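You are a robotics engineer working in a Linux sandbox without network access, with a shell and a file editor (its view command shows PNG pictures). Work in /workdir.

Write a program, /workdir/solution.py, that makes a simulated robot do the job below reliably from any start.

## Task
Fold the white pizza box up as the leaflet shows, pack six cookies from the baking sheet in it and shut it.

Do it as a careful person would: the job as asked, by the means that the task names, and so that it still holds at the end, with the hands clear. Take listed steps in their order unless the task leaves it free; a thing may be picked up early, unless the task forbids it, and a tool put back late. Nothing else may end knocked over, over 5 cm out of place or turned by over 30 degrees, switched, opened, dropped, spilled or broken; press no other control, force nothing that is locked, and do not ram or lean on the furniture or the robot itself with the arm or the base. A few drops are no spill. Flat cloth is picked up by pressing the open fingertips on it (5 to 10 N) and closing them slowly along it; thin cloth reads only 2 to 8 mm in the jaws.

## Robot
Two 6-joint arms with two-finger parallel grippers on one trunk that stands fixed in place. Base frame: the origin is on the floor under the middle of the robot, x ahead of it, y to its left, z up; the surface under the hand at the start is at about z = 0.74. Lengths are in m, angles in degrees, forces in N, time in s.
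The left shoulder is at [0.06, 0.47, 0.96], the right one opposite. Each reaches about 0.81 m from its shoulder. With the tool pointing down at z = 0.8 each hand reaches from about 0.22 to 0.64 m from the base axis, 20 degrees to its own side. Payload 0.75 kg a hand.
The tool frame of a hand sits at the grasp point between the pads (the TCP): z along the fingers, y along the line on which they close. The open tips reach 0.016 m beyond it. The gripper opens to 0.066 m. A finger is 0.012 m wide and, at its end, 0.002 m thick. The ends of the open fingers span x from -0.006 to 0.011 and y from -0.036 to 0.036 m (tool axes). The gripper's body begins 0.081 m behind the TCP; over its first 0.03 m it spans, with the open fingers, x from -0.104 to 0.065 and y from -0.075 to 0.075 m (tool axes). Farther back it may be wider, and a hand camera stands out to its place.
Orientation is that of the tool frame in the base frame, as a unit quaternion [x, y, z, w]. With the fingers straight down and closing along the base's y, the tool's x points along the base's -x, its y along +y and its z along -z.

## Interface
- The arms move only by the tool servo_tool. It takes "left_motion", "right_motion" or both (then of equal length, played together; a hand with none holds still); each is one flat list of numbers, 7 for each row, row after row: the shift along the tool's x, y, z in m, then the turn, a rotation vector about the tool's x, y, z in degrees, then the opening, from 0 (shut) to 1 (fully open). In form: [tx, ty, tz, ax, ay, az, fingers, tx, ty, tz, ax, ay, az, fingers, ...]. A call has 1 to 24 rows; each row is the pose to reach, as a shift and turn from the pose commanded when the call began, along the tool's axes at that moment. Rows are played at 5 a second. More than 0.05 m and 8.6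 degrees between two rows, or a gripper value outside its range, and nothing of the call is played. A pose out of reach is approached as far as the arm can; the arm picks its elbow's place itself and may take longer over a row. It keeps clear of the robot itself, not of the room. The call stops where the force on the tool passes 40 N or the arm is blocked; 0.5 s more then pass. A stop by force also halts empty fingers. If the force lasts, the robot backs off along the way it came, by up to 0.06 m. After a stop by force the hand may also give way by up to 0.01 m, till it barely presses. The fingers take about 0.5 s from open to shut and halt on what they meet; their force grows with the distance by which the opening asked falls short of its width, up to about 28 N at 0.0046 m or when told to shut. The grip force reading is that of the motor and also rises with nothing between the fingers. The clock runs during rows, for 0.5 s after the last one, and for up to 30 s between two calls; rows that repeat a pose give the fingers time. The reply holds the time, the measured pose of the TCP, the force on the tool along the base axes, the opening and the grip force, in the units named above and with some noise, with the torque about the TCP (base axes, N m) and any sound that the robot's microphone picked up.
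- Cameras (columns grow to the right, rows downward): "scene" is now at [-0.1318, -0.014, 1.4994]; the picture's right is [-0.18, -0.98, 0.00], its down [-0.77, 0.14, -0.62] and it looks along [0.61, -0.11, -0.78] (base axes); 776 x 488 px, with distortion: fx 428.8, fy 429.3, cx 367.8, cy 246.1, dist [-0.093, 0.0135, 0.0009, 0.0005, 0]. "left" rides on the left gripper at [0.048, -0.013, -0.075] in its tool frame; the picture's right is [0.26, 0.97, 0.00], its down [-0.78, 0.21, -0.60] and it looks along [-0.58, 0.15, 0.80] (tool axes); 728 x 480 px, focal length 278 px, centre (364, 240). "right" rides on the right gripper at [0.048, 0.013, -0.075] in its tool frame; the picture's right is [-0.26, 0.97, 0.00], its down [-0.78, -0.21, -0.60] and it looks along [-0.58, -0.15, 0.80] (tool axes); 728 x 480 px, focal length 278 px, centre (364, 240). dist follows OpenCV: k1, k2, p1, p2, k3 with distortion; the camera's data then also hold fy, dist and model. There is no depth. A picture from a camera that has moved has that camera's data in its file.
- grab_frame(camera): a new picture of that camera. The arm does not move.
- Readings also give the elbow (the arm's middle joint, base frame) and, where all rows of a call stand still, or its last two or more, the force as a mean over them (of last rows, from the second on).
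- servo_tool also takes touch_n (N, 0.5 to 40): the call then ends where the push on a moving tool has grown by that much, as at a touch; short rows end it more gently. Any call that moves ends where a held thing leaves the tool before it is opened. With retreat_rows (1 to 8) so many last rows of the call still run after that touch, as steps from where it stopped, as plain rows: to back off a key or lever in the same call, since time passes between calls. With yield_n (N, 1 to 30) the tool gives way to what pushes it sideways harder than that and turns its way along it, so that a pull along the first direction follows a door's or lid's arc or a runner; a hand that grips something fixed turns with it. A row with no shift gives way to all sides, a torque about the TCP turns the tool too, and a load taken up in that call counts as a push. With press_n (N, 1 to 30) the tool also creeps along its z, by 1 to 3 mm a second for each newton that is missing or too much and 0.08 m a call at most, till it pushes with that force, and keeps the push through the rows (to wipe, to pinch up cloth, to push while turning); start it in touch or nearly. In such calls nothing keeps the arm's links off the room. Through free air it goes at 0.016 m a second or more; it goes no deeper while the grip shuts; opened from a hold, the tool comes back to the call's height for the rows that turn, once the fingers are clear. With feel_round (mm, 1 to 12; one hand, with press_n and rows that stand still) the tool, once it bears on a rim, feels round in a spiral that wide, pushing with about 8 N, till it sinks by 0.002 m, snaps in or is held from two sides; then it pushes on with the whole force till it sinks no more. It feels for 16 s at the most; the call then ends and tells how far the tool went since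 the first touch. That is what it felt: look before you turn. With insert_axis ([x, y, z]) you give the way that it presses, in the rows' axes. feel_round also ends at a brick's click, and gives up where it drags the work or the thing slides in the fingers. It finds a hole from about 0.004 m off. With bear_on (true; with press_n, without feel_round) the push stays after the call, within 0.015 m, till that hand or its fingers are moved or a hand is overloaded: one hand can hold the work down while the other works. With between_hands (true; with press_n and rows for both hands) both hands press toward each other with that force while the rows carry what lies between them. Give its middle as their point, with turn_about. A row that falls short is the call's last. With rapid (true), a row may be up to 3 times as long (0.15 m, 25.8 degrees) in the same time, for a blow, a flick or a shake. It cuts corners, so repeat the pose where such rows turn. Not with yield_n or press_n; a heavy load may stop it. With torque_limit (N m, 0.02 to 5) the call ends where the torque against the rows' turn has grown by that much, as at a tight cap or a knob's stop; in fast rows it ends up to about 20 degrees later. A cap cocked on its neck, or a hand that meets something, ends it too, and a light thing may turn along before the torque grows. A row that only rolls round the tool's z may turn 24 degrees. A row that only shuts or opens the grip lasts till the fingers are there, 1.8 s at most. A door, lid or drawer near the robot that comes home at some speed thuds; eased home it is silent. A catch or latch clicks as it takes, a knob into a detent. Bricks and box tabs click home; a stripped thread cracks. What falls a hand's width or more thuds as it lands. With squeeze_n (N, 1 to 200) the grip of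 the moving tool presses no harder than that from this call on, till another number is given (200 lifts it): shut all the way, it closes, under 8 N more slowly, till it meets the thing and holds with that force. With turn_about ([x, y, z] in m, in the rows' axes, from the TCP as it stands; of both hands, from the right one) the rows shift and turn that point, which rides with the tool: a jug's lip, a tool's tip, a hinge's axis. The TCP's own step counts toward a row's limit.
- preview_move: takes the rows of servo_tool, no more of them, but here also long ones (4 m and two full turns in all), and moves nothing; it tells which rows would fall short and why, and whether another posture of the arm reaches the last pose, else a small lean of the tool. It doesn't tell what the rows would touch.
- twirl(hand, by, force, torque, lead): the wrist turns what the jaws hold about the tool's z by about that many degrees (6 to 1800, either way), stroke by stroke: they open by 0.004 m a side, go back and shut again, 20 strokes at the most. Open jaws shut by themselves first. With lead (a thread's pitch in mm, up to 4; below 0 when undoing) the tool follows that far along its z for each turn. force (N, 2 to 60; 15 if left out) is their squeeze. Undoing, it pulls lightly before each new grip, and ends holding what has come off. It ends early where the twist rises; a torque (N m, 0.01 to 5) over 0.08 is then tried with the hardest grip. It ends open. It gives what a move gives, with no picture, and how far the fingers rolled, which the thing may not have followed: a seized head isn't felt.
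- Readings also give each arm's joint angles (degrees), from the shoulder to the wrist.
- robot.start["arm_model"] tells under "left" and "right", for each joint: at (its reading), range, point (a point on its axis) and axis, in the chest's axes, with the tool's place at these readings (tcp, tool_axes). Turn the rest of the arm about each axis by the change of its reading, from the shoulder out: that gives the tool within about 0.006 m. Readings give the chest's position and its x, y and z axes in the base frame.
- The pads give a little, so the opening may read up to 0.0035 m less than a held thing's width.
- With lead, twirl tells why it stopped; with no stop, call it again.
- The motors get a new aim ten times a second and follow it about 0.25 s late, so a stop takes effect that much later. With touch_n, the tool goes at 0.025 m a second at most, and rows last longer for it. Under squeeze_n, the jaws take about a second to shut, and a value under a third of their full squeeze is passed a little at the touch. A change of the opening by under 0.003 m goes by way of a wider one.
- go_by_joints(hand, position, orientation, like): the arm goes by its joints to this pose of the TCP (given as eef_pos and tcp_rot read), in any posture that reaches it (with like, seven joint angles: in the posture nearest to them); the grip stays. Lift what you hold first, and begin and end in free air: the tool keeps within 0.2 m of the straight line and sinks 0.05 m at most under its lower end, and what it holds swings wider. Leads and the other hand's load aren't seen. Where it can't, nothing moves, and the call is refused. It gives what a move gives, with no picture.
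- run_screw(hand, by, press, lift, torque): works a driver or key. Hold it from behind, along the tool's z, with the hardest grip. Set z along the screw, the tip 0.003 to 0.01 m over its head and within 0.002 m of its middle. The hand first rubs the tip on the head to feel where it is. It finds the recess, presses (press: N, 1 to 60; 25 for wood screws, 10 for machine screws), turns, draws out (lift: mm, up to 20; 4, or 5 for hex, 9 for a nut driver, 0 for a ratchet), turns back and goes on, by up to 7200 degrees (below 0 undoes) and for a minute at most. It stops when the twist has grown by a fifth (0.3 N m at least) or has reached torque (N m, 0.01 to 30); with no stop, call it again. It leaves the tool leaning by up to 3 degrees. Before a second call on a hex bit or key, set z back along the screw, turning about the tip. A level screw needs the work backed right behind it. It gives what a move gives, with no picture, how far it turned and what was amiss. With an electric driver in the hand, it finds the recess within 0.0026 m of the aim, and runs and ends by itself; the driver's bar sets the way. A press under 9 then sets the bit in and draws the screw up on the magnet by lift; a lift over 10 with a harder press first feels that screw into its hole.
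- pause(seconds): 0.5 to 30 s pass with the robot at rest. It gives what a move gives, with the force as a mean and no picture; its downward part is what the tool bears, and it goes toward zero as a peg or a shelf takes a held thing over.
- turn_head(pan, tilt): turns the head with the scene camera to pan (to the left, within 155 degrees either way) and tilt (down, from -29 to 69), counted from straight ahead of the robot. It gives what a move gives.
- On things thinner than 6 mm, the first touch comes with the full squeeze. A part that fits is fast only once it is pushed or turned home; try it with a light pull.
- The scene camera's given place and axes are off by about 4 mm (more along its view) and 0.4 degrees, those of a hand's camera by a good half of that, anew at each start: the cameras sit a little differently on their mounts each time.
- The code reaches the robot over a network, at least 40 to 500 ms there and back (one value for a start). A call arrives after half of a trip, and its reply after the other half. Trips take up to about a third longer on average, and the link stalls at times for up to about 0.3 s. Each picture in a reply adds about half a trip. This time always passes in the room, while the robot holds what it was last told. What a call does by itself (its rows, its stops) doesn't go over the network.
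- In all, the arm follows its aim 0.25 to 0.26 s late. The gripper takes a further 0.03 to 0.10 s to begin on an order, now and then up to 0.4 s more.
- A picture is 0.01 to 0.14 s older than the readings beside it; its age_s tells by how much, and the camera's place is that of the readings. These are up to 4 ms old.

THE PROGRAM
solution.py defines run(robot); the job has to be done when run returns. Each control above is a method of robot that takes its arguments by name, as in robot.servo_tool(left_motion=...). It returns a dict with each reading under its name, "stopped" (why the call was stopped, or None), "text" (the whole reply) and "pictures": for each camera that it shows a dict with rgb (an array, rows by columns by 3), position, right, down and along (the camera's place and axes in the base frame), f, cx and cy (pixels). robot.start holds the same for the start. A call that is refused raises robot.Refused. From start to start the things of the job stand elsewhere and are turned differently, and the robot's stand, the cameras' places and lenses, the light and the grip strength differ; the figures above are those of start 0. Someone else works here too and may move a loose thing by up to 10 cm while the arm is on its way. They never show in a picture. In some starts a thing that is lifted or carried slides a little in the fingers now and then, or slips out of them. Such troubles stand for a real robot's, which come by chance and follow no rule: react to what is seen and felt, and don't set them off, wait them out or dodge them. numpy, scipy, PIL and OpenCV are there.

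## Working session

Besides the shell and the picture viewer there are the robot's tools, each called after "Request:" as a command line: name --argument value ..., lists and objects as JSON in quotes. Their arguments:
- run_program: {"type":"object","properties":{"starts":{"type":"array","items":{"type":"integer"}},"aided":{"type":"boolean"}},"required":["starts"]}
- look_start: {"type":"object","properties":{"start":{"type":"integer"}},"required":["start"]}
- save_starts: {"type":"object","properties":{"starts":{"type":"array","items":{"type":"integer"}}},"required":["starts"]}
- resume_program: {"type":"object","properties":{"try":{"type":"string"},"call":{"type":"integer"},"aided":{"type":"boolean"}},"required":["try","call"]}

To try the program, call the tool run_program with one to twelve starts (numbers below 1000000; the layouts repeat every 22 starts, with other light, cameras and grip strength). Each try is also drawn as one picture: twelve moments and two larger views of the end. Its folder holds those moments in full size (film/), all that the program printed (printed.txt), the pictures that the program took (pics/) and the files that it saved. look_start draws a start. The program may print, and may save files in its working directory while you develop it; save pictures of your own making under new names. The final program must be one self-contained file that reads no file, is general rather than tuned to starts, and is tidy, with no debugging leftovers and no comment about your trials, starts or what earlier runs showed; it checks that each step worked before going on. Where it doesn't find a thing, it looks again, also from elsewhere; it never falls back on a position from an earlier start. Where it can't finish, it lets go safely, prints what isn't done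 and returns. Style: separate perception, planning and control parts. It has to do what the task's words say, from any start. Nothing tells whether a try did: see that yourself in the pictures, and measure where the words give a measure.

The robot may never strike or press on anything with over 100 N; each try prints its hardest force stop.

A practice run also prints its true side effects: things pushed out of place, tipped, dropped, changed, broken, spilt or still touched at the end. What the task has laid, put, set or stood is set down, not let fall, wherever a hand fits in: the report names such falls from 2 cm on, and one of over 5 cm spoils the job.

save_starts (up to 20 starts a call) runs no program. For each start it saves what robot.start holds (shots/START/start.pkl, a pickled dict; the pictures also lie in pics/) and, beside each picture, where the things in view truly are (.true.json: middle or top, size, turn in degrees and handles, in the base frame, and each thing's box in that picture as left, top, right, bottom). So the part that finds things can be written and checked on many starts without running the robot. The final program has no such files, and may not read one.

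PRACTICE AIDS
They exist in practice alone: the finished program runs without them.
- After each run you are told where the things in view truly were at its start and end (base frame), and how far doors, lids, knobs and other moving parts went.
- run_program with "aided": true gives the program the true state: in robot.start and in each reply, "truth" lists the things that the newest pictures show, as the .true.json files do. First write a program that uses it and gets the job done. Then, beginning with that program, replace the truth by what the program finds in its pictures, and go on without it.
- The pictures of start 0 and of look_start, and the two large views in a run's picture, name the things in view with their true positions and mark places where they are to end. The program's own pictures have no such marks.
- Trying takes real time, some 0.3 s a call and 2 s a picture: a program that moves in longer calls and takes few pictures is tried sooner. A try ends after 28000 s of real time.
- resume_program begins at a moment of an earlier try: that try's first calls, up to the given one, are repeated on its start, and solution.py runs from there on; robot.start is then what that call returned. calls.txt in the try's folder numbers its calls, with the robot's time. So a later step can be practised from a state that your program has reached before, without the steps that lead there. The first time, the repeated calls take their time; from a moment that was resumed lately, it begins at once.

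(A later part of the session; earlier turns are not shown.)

```bash
cd /workdir; ls; wc -l *.py; cat dev.py
```

```text
__pycache__
dev.py
dev2.py
dev3.py
lay.py
mon.py
pics
rect.py
runs
shots
solution.py
start0
t1.py
t2.py
t3.py
t4.py
v
vis.py
  182 dev.py
  120 dev2.py
   83 dev3.py
   17 lay.py
    9 mon.py
   19 rect.py
    8 solution.py
   12 t1.py
   32 t2.py
   33 t3.py
   13 t4.py
   60 vis.py
  588 total
import numpy as np, json, os, time, sys, cv2
from scipy.spatial.transform import Rotation as Rot
np.set_printoptions(precision=4,suppress=True,linewidth=200)
A=np.array
def rot(ax,d):
    if isinstance(ax,str): return Rot.from_euler(ax,d,degrees=True).as_matrix()
    ax=A(ax,float); return Rot.from_rotvec(ax/np.linalg.norm(ax)*d,degrees=True).as_matrix()
def rv(R): return Rot.from_matrix(R).as_rotvec(degrees=True)
def pose(r,h): return A(r[h+'_eef_pos']),Rot.from_quat(r[h+'_tcp_rot']).as_matrix()
DOWN=np.diag([-1,1,-1.])
def frame(z,y):
    z=A(z,float);z/=np.linalg.norm(z);y=A(y,float);y=y-z*(y@z);y/=np.linalg.norm(y);return np.c_[np.cross(y,z),y,z]
LOG=open('log.txt','a')
def log(*a): print(*a,file=LOG,flush=True)
class Dev:
    def __init__(s,robot):
        s.robot=robot;s.r=robot.start;s.cmd={h:pose(s.r,h) for h in('left','right')}
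        s.g={h:min(1,s.r[h+'_gripper_width']/0.066) for h in s.cmd};s.seen={};s.n=0;s.note(s.r)
    def note(s,r):
        s.r={**s.r,**r};s.now={}
        for t in r.get('truth',[]) or []:
            s.seen[t['name'].replace('white pizza box ','')]=t;s.now[t['name'].replace('white pizza box ','')]=t
        return r
    def call(s,name,**k):
        s.n+=1;return s.note(getattr(s.robot,name)(**k))
    def path(s,h,wps,g=None,step=0.025,ang=7,hold=2,**k):
        p0,R0=s.cmd[h];seq=[];p,R,gg=p0,R0,s.g[h]
        for w in wps:
            q,Q=A(w[0],float),w[1]; g1=w[2] if len(w)>2 else (gg if g is None else g)
            v=rv(R.T@Q);n=int(max(np.linalg.norm(q-p)/step,np.linalg.norm(v)/ang))+1
            for i in range(1,n+1): seq.append((p+(q-p)*i/n,R@Rot.from_rotvec(v*i/n,degrees=True).as_matrix(),gg+(g1-gg)*i/n if len(w)>2 else g1))
            p,R,gg=q,Q,g1
        seq+=[seq[-1]]*hold
        while seq:
            part,seq=seq[:20],seq[20:];p0,R0=s.cmd[h]
            rows=[float(x) for p,R,gg in part for x in(*(R0.T@(p-p0)),*rv(R0.T@R),min(1,max(0,gg)))]
            r=s.call('servo_tool',**{h+'_motion':rows},**k)
            s.cmd[h]=part[-1][:2];s.g[h]=part[-1][2]
            if r['stopped']:
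                log('STOP',r['stopped']);s.cmd[h]=pose(r,h);break
        return r
    def go(s,h,p,R=None,g=None,**k):
        return s.path(h,[(p,s.cmd[h][1] if R is None else R)],g=g,**k)
    def jump(s,h,p,R,**k):
        r=s.call('go_by_joints',hand=h,position=[float(x) for x in p],orientation=[float(x) for x in Rot.from_matrix(R).as_quat()],**k)
        s.cmd[h]=(A(p,float),R);return r
    def rep(s,h,tag=''):
        q,Q=pose(s.r,h);p,R=s.cmd[h]
        log(s.n,tag,h[0],'p',q,'e',np.round((q-p)*1e3,1),np.round(rv(Q@R.T),1),'F',s.r[h+'_force'],'w',s.r[h+'_gripper_width'],s.state())
    def state(s):
        o=''
        b=s.now.get('white pizza box')
        if b: o+=f"box{b['centre']} {b['yaw']} t{b['tilt']}"
        for k,t in s.now.items():
            if 'now' in t and abs(t['now'])>0.05: o+=f" {''.join(w[0] for w in k.split())}={t['now']:.1f}"
        return o
    def pic(s,c,name=None):
        r=s.call('grab_frame',camera=c);p=r['pictures'][c]
        if name:
            cv2.imwrite(name+'.png',p['rgb'][...,::-1]);json.dump({'r':{k:v for k,v in s.r.items() if k not in('pictures','text','arm_model')},**{k:(v.tolist() if hasattr(v,'tolist') else v) for k,v in p.items() if k!='rgb'}},open(name+'.json','w'))
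        return p
    def boxframe(s):
        b=s.seen['white pizza box'];return A([*b['centre'][:2],0.74]),rot('z',b['yaw'])
class Kin:
    def __init__(s,start,h):
        m=start['arm_model'][h];k=[0,1,3,4,5,6]
        s.at=A(m['at'])[k];s.rng=A(m['range'])[k];s.pt=A(m['point'])[k]+start['chest position'];s.ax=A(m['axis'])[k]
        s.ax/=np.linalg.norm(s.ax,axis=1)[:,None]
        s.p=A(m['tcp'])+start['chest position'];s.R=Rot.from_matrix(A(m['tool_axes']).T).as_matrix()
    def fk(s,q):
        R=np.eye(3);t=np.zeros(3);P=[];X=[]
        Q=Rot.from_rotvec(s.ax*(q-s.at)[:,None],degrees=True).as_matrix()
        for i in range(6):
            P.append(R@s.pt[i]+t);X.append(R@s.ax[i]);t=t+R@(s.pt[i]-Q[i]@s.pt[i]);R=R@Q[i]
        p=R@s.p+t;P=A(P);X=A(X)
        return p,R@s.R,np.c_[np.cross(X,p-P),X].T,P
    def ik(s,p,R,q):
        q=A(q,float)
        for _ in range(60):
            a,Q,J,_=s.fk(q);e=np.r_[p-a,Rot.from_matrix(R@Q.T).as_rotvec()]
            if np.abs(e).max()<2e-5: break
            dq=np.degrees(np.linalg.solve(J.T@J+1e-5*np.eye(6),J.T@e));q=np.clip(q+dq*min(1,20/np.abs(dq).max()),s.rng[:,0],s.rng[:,1])
        return q,np.abs(e).max()
def joints(r,h): return A(r[h+'_joint angles'])[[0,1,3,4,5,6]]
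from scipy.optimize import least_squares
import vis
class Arm:
    """true-pose control with joint offsets and play compensation"""
    def __init__(a,d,h):
        a.d=d;a.h=h;a.K=Kin(d.robot.start,h);a.x=np.zeros(12);a.obs=[];a.s=np.zeros(6);a.g=d.g[h]
        a.read();a.qd=a.q.copy();a.cmd=a.K.fk(a.q-a.err(a.q,a.s))[:2];a.loc=np.zeros(6)
    def read(a):
        a.q,_=a.K.ik(*pose(a.d.r,a.h),joints(a.d.r,a.h));return a.q
    def off(a): return a.x[:6]+a.loc
    def true(a): return a.K.fk(a.read()+a.off())[:2]
    def want(a): return a.K.fk(a.qd+a.off())[:2]
    def err(a,q,s):
        _,_,J,P=a.K.fk(q);lev=abs(np.cross(J[3:,1],P[4]-P[1])[2])
        up=A([-0.13,0.2,0.1,-0.05,-0.2,-0.12]);dn=A([0.12,0.2+np.clip(3.4*lev,.45,1.5),0.67,0.12,0.25,0.05])
        return (up+dn)/2+s*(up-dn)/2
    def plan(a,wps,step,ang,hold):
        p,R=a.want();g=a.g;q=a.qd;s=a.s;seq=[]
        for w in wps:
            p1,R1=A(w[0],float),w[1];g1=w[2] if len(w)>2 and w[2] is not None else g
            v=rv(R.T@R1);n=int(max(np.linalg.norm(p1-p)/step,np.linalg.norm(v)/ang))+1
            for i in range(1,n+1):
                qn,e=a.K.ik(p+(p1-p)*i/n,R@Rot.from_rotvec(v*i/n,degrees=True).as_matrix(),q+a.off());qn=qn-a.off()
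                if e>1e-3: log('IK',a.h,e,qn)
                s=np.clip(s+(qn-q)/0.15,-1,1);q=qn;seq.append((*a.K.fk(q-a.err(q,s))[:2],g+(g1-g)*i/n,q,s))
            p,R,g=p1,R1,g1
        return seq+[seq[-1]]*hold
    def path(a,wps,step=0.025,ang=6,hold=2,free=True,**k):
        seq=a.plan(wps,step,ang,hold)
        while seq:
            part,seq=seq[:24],seq[24:];p0,R0=a.cmd
            rows=[float(x) for p,R,g,*_ in part for x in(*(R0.T@(p-p0)),*rv(R0.T@R),min(1,max(0,g)))]
            if 'press_n' in k: k['insert_axis']=[float(x) for x in R0.T@[0,0,-1]]
            r=a.d.call('servo_tool',**{a.h+'_motion':rows},**k)
            a.cmd=part[-1][:2];a.g,a.qd,a.s=part[-1][2:]
            if r['stopped']:
                log('STOP',r['stopped'][:250]);a.cmd=pose(r,a.h);a.qd=a.read().copy();return r
        if free: a.cmd=a.K.fk(a.read()-a.err(a.q,a.s))[:2];a.last=a.want();a.qd=a.q.copy()
        else: a.last=a.want()
        return r
    def go(a,p,R,g=None,fix=0,**k):
        r=a.path([(p,R,g)],**k)
        for i in range(fix):
            if np.linalg.norm(a.true()[0]-p)>0.001: r=a.path([(p,R,g)],**k)
        return r
    def rep(a,tag=''):
        p,R=a.true();w,Wr=a.last;o,B=a.d.boxframe()
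        log(a.d.n,tag,a.h[0],'e',np.round(B.T@(p-w)*1e3,1),np.round(B.T@rv(R@Wr.T),1),'F',np.round(B.T@a.d.r[a.h+'_force']),'w',a.d.r[a.h+'_gripper_width'],a.d.r[a.h+'_grip_force'],a.d.state())
    def cam(a,q,c,x):
        t,T=a.K.fk(q)[:2];t1,T1=a.K.fk(q+x[:6])[:2];Rd=T1@T.T
        return t1+Rd@(c.p-t+T@x[6:9]*1e-3),Rd@c.R@Rot.from_rotvec(x[9:12],degrees=True).as_matrix()
    def calib(a,name=None):
        c=vis.Cam(a.d.pic(a.h,name));q=a.read().copy();o,B=a.d.boxframe()
        c2=vis.Cam(c.c);c2.p,c2.R=a.cam(q,c,a.x)
        p,R,n,m=vis.fit_flat(c2,o,B,**({} if len(a.obs)<2 else dict(ranges=(12,8,5,3,3))))
        if n<45 or m>0.35: log('calib bad',n,m);return
        a.obs.append((q,c,o+B@p,B@R))
        def res(x,obs):
            out=[]
            for q,c,p,R in obs:
                pc,Rc=a.cam(q,c,x);v=c.R.T@(a.K.fk(q)[0]-c.p);out+=[*(p+R@v-pc-Rc@v)*1e3,*rv(R@Rc.T)*3]
            return out
        a.x=least_squares(lambda x:np.r_[res(x,a.obs),x[:6]/4,x[6:9]/1.5,x[9:]/.2],a.x).x
        a.loc=least_squares(lambda l:np.r_[res(a.x+np.r_[l,np.zeros(6)],a.obs[-1:]),l/.6],np.zeros(6)).x
        log('calib',n,round(m,2),a.x.round(1),a.loc.round(1))
import pickle
def save(d,*arms):
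    pickle.dump((d.seen,d.n,[{k:v for k,v in a.__dict__.items() if k!='d'} for a in arms]),open(f'state{d.n}.pkl','wb'));log('saved',d.n)
def load(robot,run,n):
    import glob
    seen,n,As=pickle.load(open(glob.glob(f'/workdir/runs/{run}*/state{n}.pkl')[0],'rb'))
    d=Dev.__new__(Dev);d.robot=robot;d.seen=seen;d.n=n;d.r={};d.note(robot.start);d.call('pause',seconds=0.5);out=[]
    for x in As: a=Arm.__new__(Arm);a.__dict__.update(x);a.d=d;out.append(a)
    return d,*out
class Fl:
    """hinge frame: x outward, z up; s=+1 if tool +y is outward"""
    def __init__(f,a,pos,yaw,s=1): f.a=a;f.pos=A([*pos,0.]);f.yaw=yaw;f.s=s;f.sync()
    def sync(f):
        o,B=f.a.d.boxframe();f.o=o+B@f.pos;f.H=B@rot('z',f.yaw)
    def R(f,t): return f.H@rot('y',-t)@frame([0,0,-1],[f.s,0,0])
    def P(f,x,z,t,w,fin=-1,y=0):
        R=f.R(t);return f.o+f.H@A([x,y,z])-R@A([0.003,fin*f.s*(w/2+.001*abs(fin)),0.016]),R
    def F(f): return f.H.T@f.a.d.r[f.a.h+'_force']
    def width(f): return f.a.d.r[f.a.h+'_gripper_width']
    def press(f,x,t,w,F,z=0.007):
        a=f.a
        while f.F()[2]<F:
            z-=0.001 if F-f.F()[2]<8 else 0.0015;a.go(*f.P(x,z,t,w),free=False,hold=1)
        return z
    def lift(f,L,S=8,F=24,to=30,cal=True,t0=-1.8,ang=3):
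        a=f.a;x=L+0.003-0.068
        a.go(*f.P(x,0.04,t0,.066),g=1,fix=1)
        if cal: a.calib()
        a.go(*f.P(x,0.010,t0,.066),fix=1)
        z=f.press(x,t0,.066,F);a.rep(f'press {z:.4f}')
        a.go(*f.P(x,z,t0,.060),g=0.054/.066,free=False,squeeze_n=S,hold=3);a.rep('sq');w=f.width()
        a.path([(*f.P(x,z,t,w),(w-0.009)/.066) for t in np.arange(t0+ang,to+.1,ang)],free=False,hold=0);a.rep('roll')
        w=f.width();a.go(*f.P(x,z+0.003,to,w),g=min(1,(w+0.006)/.066),free=False,hold=1);a.go(*f.P(x,0.02,to,w));a.rep('off')
```

```bash
cd /workdir; cat dev2.py; cat dev3.py; cat solution.py
```

```text
from dev import *
# name: parent, hinge point (mm), outward angle, length
PAN={'rs':('b',(96.5,0),0,48.1),'ls':('b',(-96.5,0),180,48.1),
'rfe':('rs',(120.8,-98),-90,60.8),'lfe':('ls',(-120.8,-98),-90,60.8),'rbe':('rs',(120.8,98),90,57.6),'lbe':('ls',(-120.8,98),90,57.6),
'fw':('b',(0,-101.5),-90,48.2),'wt':('fw',(0,-149.7),-90,6.9),'iw':('wt',(0,-156.6),-90,47),
'bw':('b',(0,101.5),90,48.5),'l':('bw',(0,150),90,192.5),'rlw':('l',(92,260),0,40),'llw':('l',(-92,260),180,40),'lf':('l',(0,342.5),90,40.9)}
short=lambda k:''.join(w[0] for w in k.split())
class Box:
    def __init__(b,d): b.d=d;b.ang={k:0. for k in PAN};b.sync()
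    def sync(b):
        d=b.d
        for k,t in d.seen.items():
            if 'now' in t and short(k) in PAN: b.ang[short(k)]=t['now']
        t=d.seen['white pizza box'];P=[];Q=[]
        for k,u in d.now.items():
            if short(k) in('rs','ls','fw','bw') and 'pivot' in u: P.append(A(PAN[short(k)][1])*1e-3);Q.append(u['pivot'][:2])
        P.append([0,0]);Q.append(t['centre'][:2]);P=A(P);Q=A(Q)
        f=lambda x:np.r_[((P@rot('z',x[2])[:2,:2].T+x[:2]-Q)*1e3).ravel(),x[2]-t['yaw']]
        x=least_squares(f,[*t['centre'][:2],t['yaw']]).x;b.o=A([x[0],x[1],0.7415]);b.B=rot('z',x[2]);return b
    def panel(b,k,ang=None):
        if k=='b': return b.o,b.B
        o,H=b.hinge(k,ang);par,p,a,L=PAN[k];R=H@rot('y',-{**b.ang,**(ang or {})}[k])@rot('z',-a)
        return o-R@A([*p,0])*1e-3,R
    def hinge(b,k,ang=None):
        par,p,a,L=PAN[k];o,R=b.panel(par,ang);return o+R@A([*p,0])*1e-3,R@rot('z',a)
    def W(b,x,y,z): return b.o+b.B@A([x,y,z])*1e-3
TIP=A([0.003,0,0.016])
def tool(p,R,w=0,side=0): return p-R@(TIP+[0,side*(w/2+.001),0]),R
def look(d,cam='scene',name=None):
    d.pic(cam,name);log(d.n,'look',d.state())
def choose(a,fn):
    """pick sign with the best IK"""
    best=None
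    for s in(1,-1):
        q,e=a.K.ik(*fn(s),a.qd+a.off());c=e*1e4+abs(q[5])+abs(q[3])
        if best is None or c<best[0]: best=(c,s)
    return best[1]
def travel(a,p,R,g=None,z=0.86):
    p0,R0=a.want();q,e=a.K.ik(p,R,a.qd+a.off())
    up=A([p0[0],p0[1],max(p0[2],z)]);top=A([p[0],p[1],max(p[2],z)])
    q0,_=a.K.ik(up,R0,a.qd+a.off());q1=seed(a,top,R)
    wps=[(up,R0)]+[(*a.K.fk(q0+(q1-q0)*t)[:2],g) for t in np.linspace(0,1,int(np.abs(q1-q0).max()/30)+2)[1:]]+[(p,R,g)]
    a.path(wps,step=0.03,ang=7.5)
def seed(a,p,R):
    best=None
    for r in(-120,0,120):
        q0=a.K.at.copy();q0[0]=np.degrees(np.arctan2(p[1]-a.K.pt[0][1],p[0]-a.K.pt[0][0]))*a.K.ax[0][2];q0[5]=r
        q,e=a.K.ik(p,R,q0);c=e*1e5+abs(q[3])+abs(q[5])*.3
        if best is None or c<best[0]: best=(c,q)
    return best[1]
class Fold:
    def __init__(f,a,b,k,d=None,y=0,s=None,L=None):
        f.a=a;f.b=b;f.k=k;f.L=(L or PAN[k][3])*1e-3;f.d=d or 0.065-f.L;f.y=y;f.sync();f.s=s
        if s is None:
            def fn(s): f.s=s;return f.P(0.03,0,.066)
            f.s=choose(a,fn)
    def sync(f): f.o,f.H=f.b.sync().hinge(f.k)
    def P(f,z,t,w):
        R=f.H@rot('y',-t)@frame([0,0,-1],[f.s,0,0]);return tool(f.o+f.H@A([-f.d,f.y,z+0.0015]),R,w,-f.s)
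    def width(f): return f.a.d.r[f.a.h+'_gripper_width']
    def press(f,t,w,F,z=0.004):
        a=f.a;Fz=lambda:a.d.r[a.h+'_force'][2]
        while Fz()<F and z>-0.012:
            z-=0.001 if F-Fz()<8 else 0.002;a.go(*f.P(z,t,w),free=False,hold=0)
        f.z=z;a.rep(f'press {z:.4f}')
    def geom(f,ph,s):
        c,n=np.cos(np.radians(ph)),np.sin(np.radians(ph));E=A([f.d+f.L*c+.0015*n,-.0015+f.L*n-.0015*c]);r=np.linalg.norm(E)
        return np.degrees(np.arctan2(E[1],E[0])-np.arcsin(s/r)),np.sqrt(r*r-s*s)-max(0,s-.012)*.12-.002
    def peel(f,to=55,S=9,F=20,t0=-2,log_each=False):
        a=f.a
        travel(a,*f.P(0.02,t0,.066),g=1);a.go(*f.P(0.007,t0,.066),fix=1)
        f.press(t0,.066,F);z=f.z
        a.go(*f.P(z,t0,.061),g=0.040/.066,free=False,squeeze_n=S,hold=3);a.rep('sq');dw=f.width()-f.geom(0,0)[1]
        wps=[f.P(z,f.geom(ph,0)[0],f.geom(ph,0)[1]+dw) for ph in np.linspace(0,to,int(to/5)+1)[1:]]
        if log_each:
            for w in wps: a.path([w],free=False,hold=0);a.rep('roll')
        else: a.path(wps,free=False,hold=0);a.rep('roll')
        f.ph=to
    def sweep(f,to,s=0.032,back=8):
        a=f.a;z=f.z;ph=f.ph-back-4
        wps=[]
        for u in np.linspace(0,s,7):
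            t,w=f.geom(ph,u);w=min(.066,w+.002);wps.append((*f.P(z,t,w),w/.066))
        a.path(wps,free=False,hold=0,squeeze_n=200);a.rep('back')
        for p0,p1 in zip([ph]+to[:-1],to):
            wps=[]
            for u in np.linspace(p0,p1,int(abs(p1-p0)/7)+2)[1:]:
                t,w=f.geom(u,s);wps.append((*f.P(z,t,w),w/.066))
            a.path(wps,free=False,hold=1);a.rep(f'sweep{p1} w{w:.4f}')
        f.t,f.w=t,w
    def leave(f):
        a=f.a;w=f.w+0.014
        a.path([(*f.P(f.z,f.t*.8,f.w+.005),(f.w+.005)/.066),(*f.P(0.003,f.t*.3,w),w/.066),f.P(0.01,0,w),f.P(0.065,0,w)]);a.rep('left')
    def grab(f,S=9,F=20):
        a=f.a;f.sync();ph=f.b.ang[f.k];t0=-2.5 if ph<5 else 0
        s=max(0,f.L*np.sin(np.radians(ph))-0.003) if ph>=5 else 0
        a.go(*f.P(0.007,t0,.066),fix=1)
        f.press(t0,.066,F);w=f.geom(ph,s)[1];f.s0=s;f.o=f.o-f.H[:,0]*0.003
        a.go(*f.P(f.z,t0,w),g=0,free=False,squeeze_n=S,hold=2);a.rep('sq');f.dw=f.width()-w;f.ph=ph;f.t=t0
        if ph<5: a.path([f.P(f.z,t,w+f.dw) for t in (-2,-1.5,-1,0,1,2.5)],free=False,hold=0);a.rep('start');f.ph=3
    def roll(f,to,inc=4):
        a=f.a;G=[f.geom(ph,f.s0) for ph in np.linspace(f.ph,to,int(abs(to-f.ph)/inc)+2)[1:]]
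        a.path([f.P(f.z,t,w+f.dw) for t,w in G],free=False,hold=0);a.rep(f'roll{to}');f.ph=to;f.t=G[-1][0]
    def drop(f):
        a=f.a;w=f.width()
        a.path([(*f.P(0.003,f.t,w),min(1,(w+.005)/.066)),(*f.P(0.008,f.t*.5,.066),1),f.P(0.009,0,.066)]);a.rep('drop')
    def gap(f,ph,t):
        c,n=np.cos(np.radians(ph)),np.sin(np.radians(ph));r=np.linspace(0,f.L,97)
        X=f.d+r*c+.0015*n;Z=-.0015+r*n-.0015*c;ct,st=np.cos(np.radians(t)),np.sin(np.radians(t))
        s=-X*st+Z*ct;u=X*ct+Z*st-np.maximum(0,s-.012)*.12
        return (u[s>=0].max() if (s>=0).any() else u[-1])-.002
    def run(f,keys,S=12,inc=6):
        wps=[]
        for (p0,t0),(p1,t1) in zip(keys,keys[1:]):
            for u in np.linspace(0,1,int(max(abs(p1-p0)/inc,abs(t1-t0)/4))+2)[1:]:
                t=t0+(t1-t0)*u;w=float(np.clip(f.gap(p0+(p1-p0)*u,t),0,.066));wps.append((*f.P(f.z,t,w),w/.066))
        f.a.path(wps,free=False,hold=1,squeeze_n=S);f.a.rep(f'run {keys[-1]} w{w:.4f}');f.t=t
def pinchpose(o,H,ph,r,s,y=0):
    R=H@rot('y',-(ph-90))@frame([0,0,-1],[s,0,0]);u=H@rot('y',-ph)[:,0]
    return tool(o+H[:,1]*y+u*r,R)
from dev2 import *
rad=np.radians
def peak_for(rest): return rest/0.6+14
class Flap:
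    CAP=42
    def __init__(f,a,b,k,y=0,s=None,L=None,back=0):
        f.a=a;f.b=b;f.k=k;f.L=(L or PAN[k][3])*1e-3;f.y=y;f.d=0.016;f.sync();f.s=s;f.z=None
        if s is None:
            def fn(s): f.s=s;return f.P(0.03,0,.066)
            f.s=choose(a,fn)
    def sync(f): f.a.d.pic(f.a.h,f'p{f.a.d.n:03d}');f.o,f.H=f.b.sync().hinge(f.k);f.ph=f.b.ang[f.k]
    def P(f,z,t,w,dx=0):
        R=f.H@rot('y',-t)@frame([0,0,-1],[f.s,0,0]);return tool(f.o+f.H@A([-f.d-dx,f.y,z+0.0015]),R,w,-f.s)
    def pt(f,ph,r): c,n=np.cos(rad(ph)),np.sin(rad(ph));return f.d+r*c+.0015*n,-.0015+r*n-.0015*c
    def gap(f,ph,t):
        X,Z=f.pt(ph,np.linspace(0,f.L,193));ct,st=np.cos(rad(t)),np.sin(rad(t))
        s=-X*st+Z*ct;u=X*ct+Z*st-np.maximum(0,s-.012)*.12
        return (u[s>=0].max() if (s>=0).any() else u[-1])-.002
    def roll(f,ph,s):
        X,Z=f.pt(ph,f.L);t=np.degrees(np.arctan2(Z,X)-np.arcsin(min(1,s/np.hypot(X,Z))))
        if ph>90+t: X,Z=f.pt(ph,f.L-s);t=np.degrees(np.arctan2(Z,X))
        return t
    def press(f,t,F):
        a=f.a;Fz=lambda:a.d.r[a.h+'_force'][2];z=-0.001 if f.z is None else f.z+0.001
        a.path([f.P(0.003,t,.066),f.P(z,t,.066)],free=False,hold=0)
        while Fz()<F-2 and z>-0.016:
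            z-=np.clip((F-Fz())/3500,0.001,0.003);a.go(*f.P(z,t,.066),free=False,hold=0)
        f.z=z;a.rep(f'press {z:.4f}')
    def stage(f,rest,first=False):
        a=f.a;ph0=f.ph;flat=ph0<4;s0=0 if flat else max(0,f.L*np.sin(rad(ph0))-0.003)
        f.d=0;f.d=min(f.L-0.001,0.0645+max(0,s0-.012)*.12-f.pt(ph0,f.L)[0]-(0 if flat else 0.001));s=min(s0,f.L/2);t0=-2.5 if flat else 0
        if first: travel(a,*f.P(0.015,t0,.066),g=1,z=0.84);f.sync()
        a.go(*f.P(0.006,t0,.066),g=1,fix=1,hold=1)
        f.press(t0,21);z=f.z
        phs=np.arange(ph0,180,1.);ts=np.minimum(f.CAP,[f.roll(p,s) for p in phs]);ts=np.minimum(ts,t0+(phs-ph0)*1.0+(0 if flat else 0.1))
        capped=np.nonzero(ts>=f.CAP)[0]
        top=min(peak_for(rest),178)
        if len(capped) and phs[capped[0]]-f.CAP<55: top=min(top,phs[capped[0]])
        elif len(capped): top=min(top,90+f.CAP+np.degrees(np.arcsin(min(1,(f.d*np.cos(rad(f.CAP))+0.0005)/f.L))))
        ts=ts[phs<=top];phs=phs[phs<=top];stuck=phs-ts<48;n=int(stuck.argmin()) if not stuck.all() else len(phs)
        log('stage',f.k,f'ph0 {ph0:.0f} d {f.d:.4f} top {top:.0f} stuck to {phs[max(n-1,0)]:.0f}')
        dx=0.003 if n>3 else 0;t,w=t0,.066
        if n>3:
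            w=f.gap(ph0,max(t0,0));a.go(*f.P(z,t0,w,dx),g=max(0,f.gap(phs[n-1],ts[n-1])-0.008)/.066,free=False,squeeze_n=8,hold=2);a.rep('sq');dw=np.clip(a.d.r[a.h+'_gripper_width']-w,-.004,.004)
            idx=([1,2,3,5,7] if flat else [2,4])+list(range(10 if flat else 8,n-2,5))+[n-1]
            a.path([f.P(z,ts[i],f.gap(phs[i],ts[i])+dw,dx+0.00003*i) for i in idx if i<n],free=False,hold=0);a.rep('roll');t=ts[n-1];w=f.gap(phs[n-1],t);dx+=0.00003*n
        if n<len(phs):
            wps=[]
            for i in list(range(n+5,len(phs)-3,7))+[len(phs)-1]:
                t=ts[i];w=float(np.clip(f.gap(phs[i],t),0,min(.066,a.d.r[a.h+'_gripper_width'])));wps.append((*f.P(z,t,w,dx),w/.066))
            a.path(wps,free=False,hold=1,squeeze_n=16,ang=7.5);a.rep(f'close w{w:.4f} t{t:.0f}')
        u=np.linspace(0,1,8)[1:];wide=np.minimum(.066,w+(.066-w)*u*1.5+0.003)
        a.path([(*f.P(z*(1-k)+0.0*k,t*(1-k),ww,dx),ww/.066) for k,ww in zip(u,wide)]+[f.P(0.008,0,.066,dx)],hold=1,ang=7.5);f.sync();a.rep('rest')
    def fold(f,rest,tol=3):
        for i in range(6):
            if f.ph>=rest-tol: break
            f.stage(rest,i==0)
        f.a.go(*f.P(0.07,0,.066),hold=0)
def grip(a,p,R,depth=0.012,g=0.5):
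    """pinch an edge whose middle is p"""
    travel(a,*tool(p-R[:,2]*0.012,R),g=g,z=0.84);a.go(*tool(p+R[:,2]*depth,R),fix=1,hold=1);a.go(*tool(p+R[:,2]*depth,R),g=0,squeeze_n=200,hold=3);a.rep('grip')
def ungrip(a,g=0.4,up=0.03):
    p,R=a.want();a.path([(p,R,g),(p,R,g),(p-R[:,2]*up,R,g)],hold=0)
def carry(a,b,k,xy,yaw,y=0):
    b.sync();o,H=b.hinge(k);ph=b.ang[k];s=choose(a,lambda s:pinchpose(o,H,ph,0.05,s,y))
    R=pinchpose(o,H,ph,0.05,s,y)[1];grip(a,o+H[:,1]*y+H@rot('y',-ph)[:,0]*0.048,R,0.015)
    b.sync();p,R=a.want();turn=(yaw-rv(b.B)[2]+180)%360-180;wps=[]
    for u in np.linspace(0,1,12)[1:]:
        Q=rot('z',turn*u);c=b.o+(A([*xy,b.o[2]])-b.o)*u;wps.append((c+Q@(p-b.o),Q@R))
    a.path(wps);a.rep('carried');ungrip(a)
def ear(a,b,k,peak=150,r=0.038):
    a.d.pic('scene');b.sync();o,H=b.hinge(k);up=H[:,1]*np.sign(H[2,1]);ph0=b.ang[k]
    def P(ph,s):
        F=H@rot('y',-ph);return o+up*0.0218+F[:,0]*r,frame(-up,F[:,2]*s)
    best=None
    for s in(1,-1):
        q=seed(a,*tool(*P(75,s)));c=abs(q[5])
        if best is None or c<best[0]: best=(c,s)
    s=best[1];grip(a,*P(ph0,s),depth=0.011)
    for part in np.array_split(np.linspace(ph0,peak,21)[1:],3):
        a.path([tool(P(ph,s)[0]-up*0.011,P(ph,s)[1]) for ph in part],ang=8.2,hold=1);a.rep(f'ear {part[-1]:.0f}')
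    back=0.6*(peak-14)+5
    a.path([tool(P(ph,s)[0]-up*0.011,P(ph,s)[1]) for ph in np.linspace(peak,back,9)[1:]],ang=8.2,hold=0);ungrip(a,0.3);a.d.pic(a.h,f'p{a.d.n:03d}');a.rep('ear done')
import sys; sys.path.insert(0,'/workdir')
from dev3 import *
def run(robot):
    d,a=load(robot,'017',10);b=Box(d);h='right'
    Flap(a,b,'rs').fold(90);save(d,a)
    carry(a,b,'rs',(0.39,-0.24),180);save(d,a)
    Flap(a,b,'ls',y=-0.03).fold(90);save(d,a)
    ear(a,b,'rfe');save(d,a)
```

```bash
cd /workdir; cat vis.py; cat mon.py; cat shots/0/pics/000_scene.true.json | head -c 6000; ls shots/0 shots/0/pics runs
```

```text
import numpy as np, cv2, json
from scipy.spatial.transform import Rotation as Rot
from scipy.ndimage import map_coordinates
A=np.array
HALF=A([(0,-203.6),(36,-203.6),(38,-206.6),(68,-206.6),(70,-203.6),(90.8,-203.6),(93.3,-156.6),(99,-156.6),(99,-158.8),(132.6,-158.8),(142.6,-140),(142.6,-98),(144.6,-98),(144.6,100),(142.6,100),(142.6,137),(132.6,155.6),(100,155.6),(93.5,157.5),(103,161.6),(113.5,171),(123.5,184.5),(132,202),(132,323),(92.7,337),(92.5,342.5),(88,345.5),(75.8,383.4),(0,383.4)])*1e-3
def outline(half=None):
    H=HALF if half is None else half
    return np.r_[H[1:-1],H[-2:0:-1]*[-1,1]]
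SLOTS=[A([(34.5,-96.7),(34.5,-92.5),(71,-92.5),(71,-96.7)])*1e-3,A([(-71,-96.7),(-71,-92.5),(-34.5,-92.5),(-34.5,-96.7)])*1e-3]
def samples(step=0.006):
    P=[];T=[];I=[];k=0
    for poly in [outline()]+SLOTS:
        for a,b in zip(poly,np.roll(poly,-1,0)):
            L=np.linalg.norm(b-a);k+=1
            if L<0.008: continue
            n=max(1,int(L/step))
            for t in (np.arange(n)+.5)/n: P.append([*(a+(b-a)*t),0.003]);T.append([*((b-a)/L),0]);I.append(k-1)
    return A(P),A(T),A(I)
class Cam:
    def __init__(s,c):
        s.c=c;s.R=Rot.from_matrix(A([c['right'],c['down'],c['along']]).T).as_matrix();s.p=A(c['position'],float);s.rgb=c['rgb']
    @staticmethod
    def load(f):
        c=json.load(open(f+'.json'));c['rgb']=cv2.imread(f+'.png')[...,::-1].copy();return Cam(c)
    def px(s,q):
        c=s.c;z=np.maximum(q[...,2],1e-3);x,y=q[...,0]/z,q[...,1]/z
        if 'dist' in c:
            k1,k2,p1,p2,k3=c['dist'];r2=np.minimum(x*x+y*y,3);k=1+k1*r2+k2*r2*r2+k3*r2**3
            x,y=x*k+2*p1*x*y+p2*(r2+2*x*x),y*k+p1*(r2+2*y*y)+2*p2*x*y
        return np.stack([c['f']*x+c['cx']-.5,c.get('fy',c['f'])*y+c['cy']-.5],-1)
def fit_flat(cam,o,B,ranges=(40,30,20,12,8,5,3,3),dbg=None):
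    """returns camera (p,R) in box frame"""
    P,T,I=samples();N=np.c_[T[:,1],-T[:,0],T[:,2]]
    R=B.T@cam.R;p=B.T@(cam.p-o)
    blue=cv2.GaussianBlur(cam.rgb[...,2].astype(np.float32),(0,0),0.7);lum=cam.rgb.max(2).astype(np.float32)
    dark=cv2.morphologyEx((lum<55).astype(np.uint8),cv2.MORPH_OPEN,np.ones((7,7)));dark=cv2.dilate(dark,np.ones((7,7))).astype(np.float32)
    H,W=blue.shape;p0=p.copy()
    for rg in ranges:
        f=lambda X,p=p,R=R:cam.px((X-p)@R)
        u=f(P);t=f(P+T*1e-3)-u;t/=np.linalg.norm(t,axis=1)[:,None]+1e-9;n=np.c_[t[:,1],-t[:,0]];n*=np.sign(((f(P+N*1e-3)-u)*n).sum(1))[:,None]
        s=np.arange(-rg-1,rg+1.01,0.5);L=u[:,None]+s[None,:,None]*n[:,None]
        pr=map_coordinates(blue,[L[...,1],L[...,0]],order=1,mode='nearest');dk=map_coordinates(dark,[L[...,1],L[...,0]],order=0,cval=1)
        g=(pr[:,:-4]-pr[:,4:])*(dk[:,2:-2]<.5);sc=g*np.exp(-.5*(s[2:-2]/rg)**2);k=np.clip(sc.argmax(1),1,g.shape[1]-2);i=np.arange(len(k))
        a,b,c=g[i,k-1],g[i,k],g[i,k+1];d=s[2:-2][k]+0.5*np.clip(.5*(a-c)/np.minimum(a-2*b+c,-1e-6),-.5,.5)
        ok=(b>15)&(dk[:,len(s)//2]<.5)&(((P-p)@R)[:,2]>0.03)&(a>0)&(c>0)
        tgt=u+d[:,None]*n
        for it in range(4):
            def res(x): return ((cam.px((P[ok]-p-x[:3])@(Rot.from_rotvec(x[3:]).as_matrix()@R))-tgt[ok])*n[ok]).sum(1)
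            r=res(np.zeros(6));J=A([(res(e*1e-5)-r)/1e-5 for e in np.eye(6)]).T
            sg=max(0.5,rg/6);w=1/(1+(r/sg)**2)/sg**2;Pw=np.diag([1/.004**2]*3+[0]*3)
            x=-np.linalg.solve(J.T@(J*w[:,None])+Pw+1e-6*np.eye(6),J.T@(w*r)+Pw@np.r_[p-p0,0,0,0])
            p=p+x[:3];R=Rot.from_rotvec(x[3:]).as_matrix()@R
    if dbg is not None: dbg.update(I=I[ok],r=r,P=P[ok],scale=np.linalg.norm(((cam.px((P+N*1e-3-p)@R)-cam.px((P-p)@R))*n).sum(1)[:,None],axis=1)[ok])
    return p,R,int((np.abs(r)<1).sum()),float(np.median(np.abs(r)))
def ortho(cam,p,R,s=2000,yr=(-0.22,0.40),xr=(-0.155,0.155)):
    Y,X=np.meshgrid(np.arange(yr[0],yr[1],1/s),np.arange(xr[0],xr[1],1/s))
    uv=cam.px((np.stack([X,Y,0*X+.003],-1)-p)@R).astype(np.float32)
    im=cv2.remap(cam.rgb[...,::-1].copy(),uv[...,0],uv[...,1],cv2.INTER_CUBIC)
    for poly in [outline()]+SLOTS: cv2.polylines(im,[np.round((poly[:,::-1]-[yr[0],xr[0]])*s*8).astype(np.int32)],True,(0,0,255),1,cv2.LINE_AA,3)
    return im
import sys,cv2,numpy as np,glob
run=sorted(glob.glob('/workdir/runs/*'+(sys.argv[1] if sys.argv[1]!='-' else '')+'*'))[-1]
cols=int(sys.argv[2]);sc=float(sys.argv[3]);ims=[]
for n in sys.argv[4:]:
    for f in sorted(glob.glob(f'{run}/{n}.png')):
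        im=cv2.resize(cv2.imread(f),(int(728*sc),int(480*sc)),interpolation=cv2.INTER_AREA)
        cv2.putText(im,f.split('/')[-1][:-4],(4,16),0,0.55,(0,255,255),2);ims.append(im)
ims+=[ims[0]*0]*(-len(ims)%cols)
cv2.imwrite('/workdir/v/a.png',np.vstack([np.hstack(ims[i:i+cols]) for i in range(0,len(ims),cols)]))
{"time_s": 0.0, "things": [{"name": "white pizza box", "centre": [0.443, -0.223, 0.741], "size": [0.193, 0.203, 0.003], "yaw": -161.0, "tilt": 0, "foot_top_z": [0.74, 0.743], "box": [356, 204, 478, 297]}, {"name": "cookie", "centre": [0.407, 0.16, 0.753], "size": [0.05, 0.05, 0.018], "yaw": -161.0, "tilt": 0, "foot_top_z": [0.744, 0.761], "box": [232, 272, 257, 295]}, {"name": "white pizza box inside", "top": [0.443, -0.225, 0.743], "size": [0.166, 0.166], "yaw": -161.0}, {"name": "cookie", "centre": [0.338, 0.068, 0.753], "size": [0.05, 0.05, 0.018], "yaw": 149.0, "tilt": 0, "foot_top_z": [0.744, 0.761], "box": [277, 292, 303, 317]}, {"name": "cookie", "centre": [0.489, 0.172, 0.753], "size": [0.05, 0.05, 0.018], "yaw": -61.0, "tilt": 0, "foot_top_z": [0.744, 0.761], "box": [227, 244, 251, 265]}, {"name": "cookie", "centre": [0.501, 0.093, 0.753], "size": [0.05, 0.05, 0.018], "yaw": -11.0, "tilt": 0, "foot_top_z": [0.744, 0.761], "box": [262, 235, 286, 256]}, {"name": "cookie", "centre": [0.419, 0.081, 0.753], "size": [0.05, 0.05, 0.018], "yaw": -111.0, "tilt": 0, "foot_top_z": [0.744, 0.761], "box": [269, 262, 293, 284]}, {"name": "cookie", "centre": [0.326, 0.148, 0.753], "size": [0.05, 0.05, 0.018], "yaw": 99.0, "tilt": 0, "foot_top_z": [0.744, 0.761], "box": [238, 303, 264, 328]}, {"name": "white pizza box right front ear", "centre": [0.288, -0.142, 0.741], "handles": [[0.284, -0.119, 0.741]], "moves": "turns", "axis": [0.95, 0.32, 0.0], "pivot": [0.296, -0.169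, 0.741], "now": -0.0, "shut_open": [90.0, 0.0], "box": [378, 298, 414, 324]}, {"name": "white pizza box front wall", "centre": [0.402, -0.104, 0.741], "moves": "turns", "axis": [0.95, 0.32, 0.0], "pivot": [0.41, -0.127, 0.741], "now": -0.0, "shut_open": [90.0, 0.0], "box": [337, 236, 401, 308]}, {"name": "white pizza box wall top", "centre": [0.393, -0.078, 0.741], "moves": "turns", "axis": [0.95, 0.32, 0.0], "pivot": [0.395, -0.082, 0.741], "now": -0.0, "shut_open": [90.0, 0.0], "box": [336, 244, 380, 308]}, {"name": "white pizza box inner wall", "centre": [0.385, -0.053, 0.741], "handles": [[0.38, -0.038, 0.741]], "moves": "turns", "axis": [0.95, 0.32, 0.0], "pivot": [0.392, -0.075, 0.741], "now": 0.0, "shut_open": [90.0, 0.0], "box": [318, 245, 377, 317]}, {"name": "white pizza box right side", "centre": [0.329, -0.262, 0.741], "moves": "turns", "axis": [-0.32, 0.95, 0.0], "pivot": [0.352, -0.254, 0.741], "now": 0.0, "shut_open": [90.0, 0.0], "box": [402, 259, 491, 314]}, {"name": "baking sheet", "centre": [0.413, 0.12, 0.742], "size": [0.15, 0.25, 0.004], "yaw": -81.0, "tilt": 0, "foot_top_z": [0.74, 0.744], "box": [223, 231, 311, 341]}, {"name": "white pizza box left front ear", "centre": [0.516, -0.064, 0.741], "handles": [[0.499, -0.045, 0.741]], "moves": "turns", "axis": [0.95, 0.32, 0.0], "pivot": [0.526, -0.091, 0.741], "now": -0.0, "shut_open": [90.0, 0.0], "box": [328, 222, 356, 244]}, {"name": "white pizza box left side", "centre": [0.557, -0.184, 0.741], "moves": "turns", "axis": [0.32, -0.95, 0.0], "pivot": [0.534, -0.192, 0.741], "now": 0.0, "shut_open": [90.0, 0.0], "box": [348, 192, 427, 235]}]}runs:
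003_start0
004_start0
005_start0
006_start0
007_start0
008_start6
009_start6
010_start0
011_start0
012_start0
013_start0
014_start0
015_start0
016_start0
017_start0
018_start0
019_start0
020_start0
021_start0
022_start0
023_start0
024_start18
024_start3
024_start5
025_start0

shots/0:
pics
start.pkl

shots/0/pics:
000_left.json
000_left.png
000_left.true.json
000_right.json
000_right.png
000_right.true.json
000_scene.json
000_scene.png
000_scene.true.json
```

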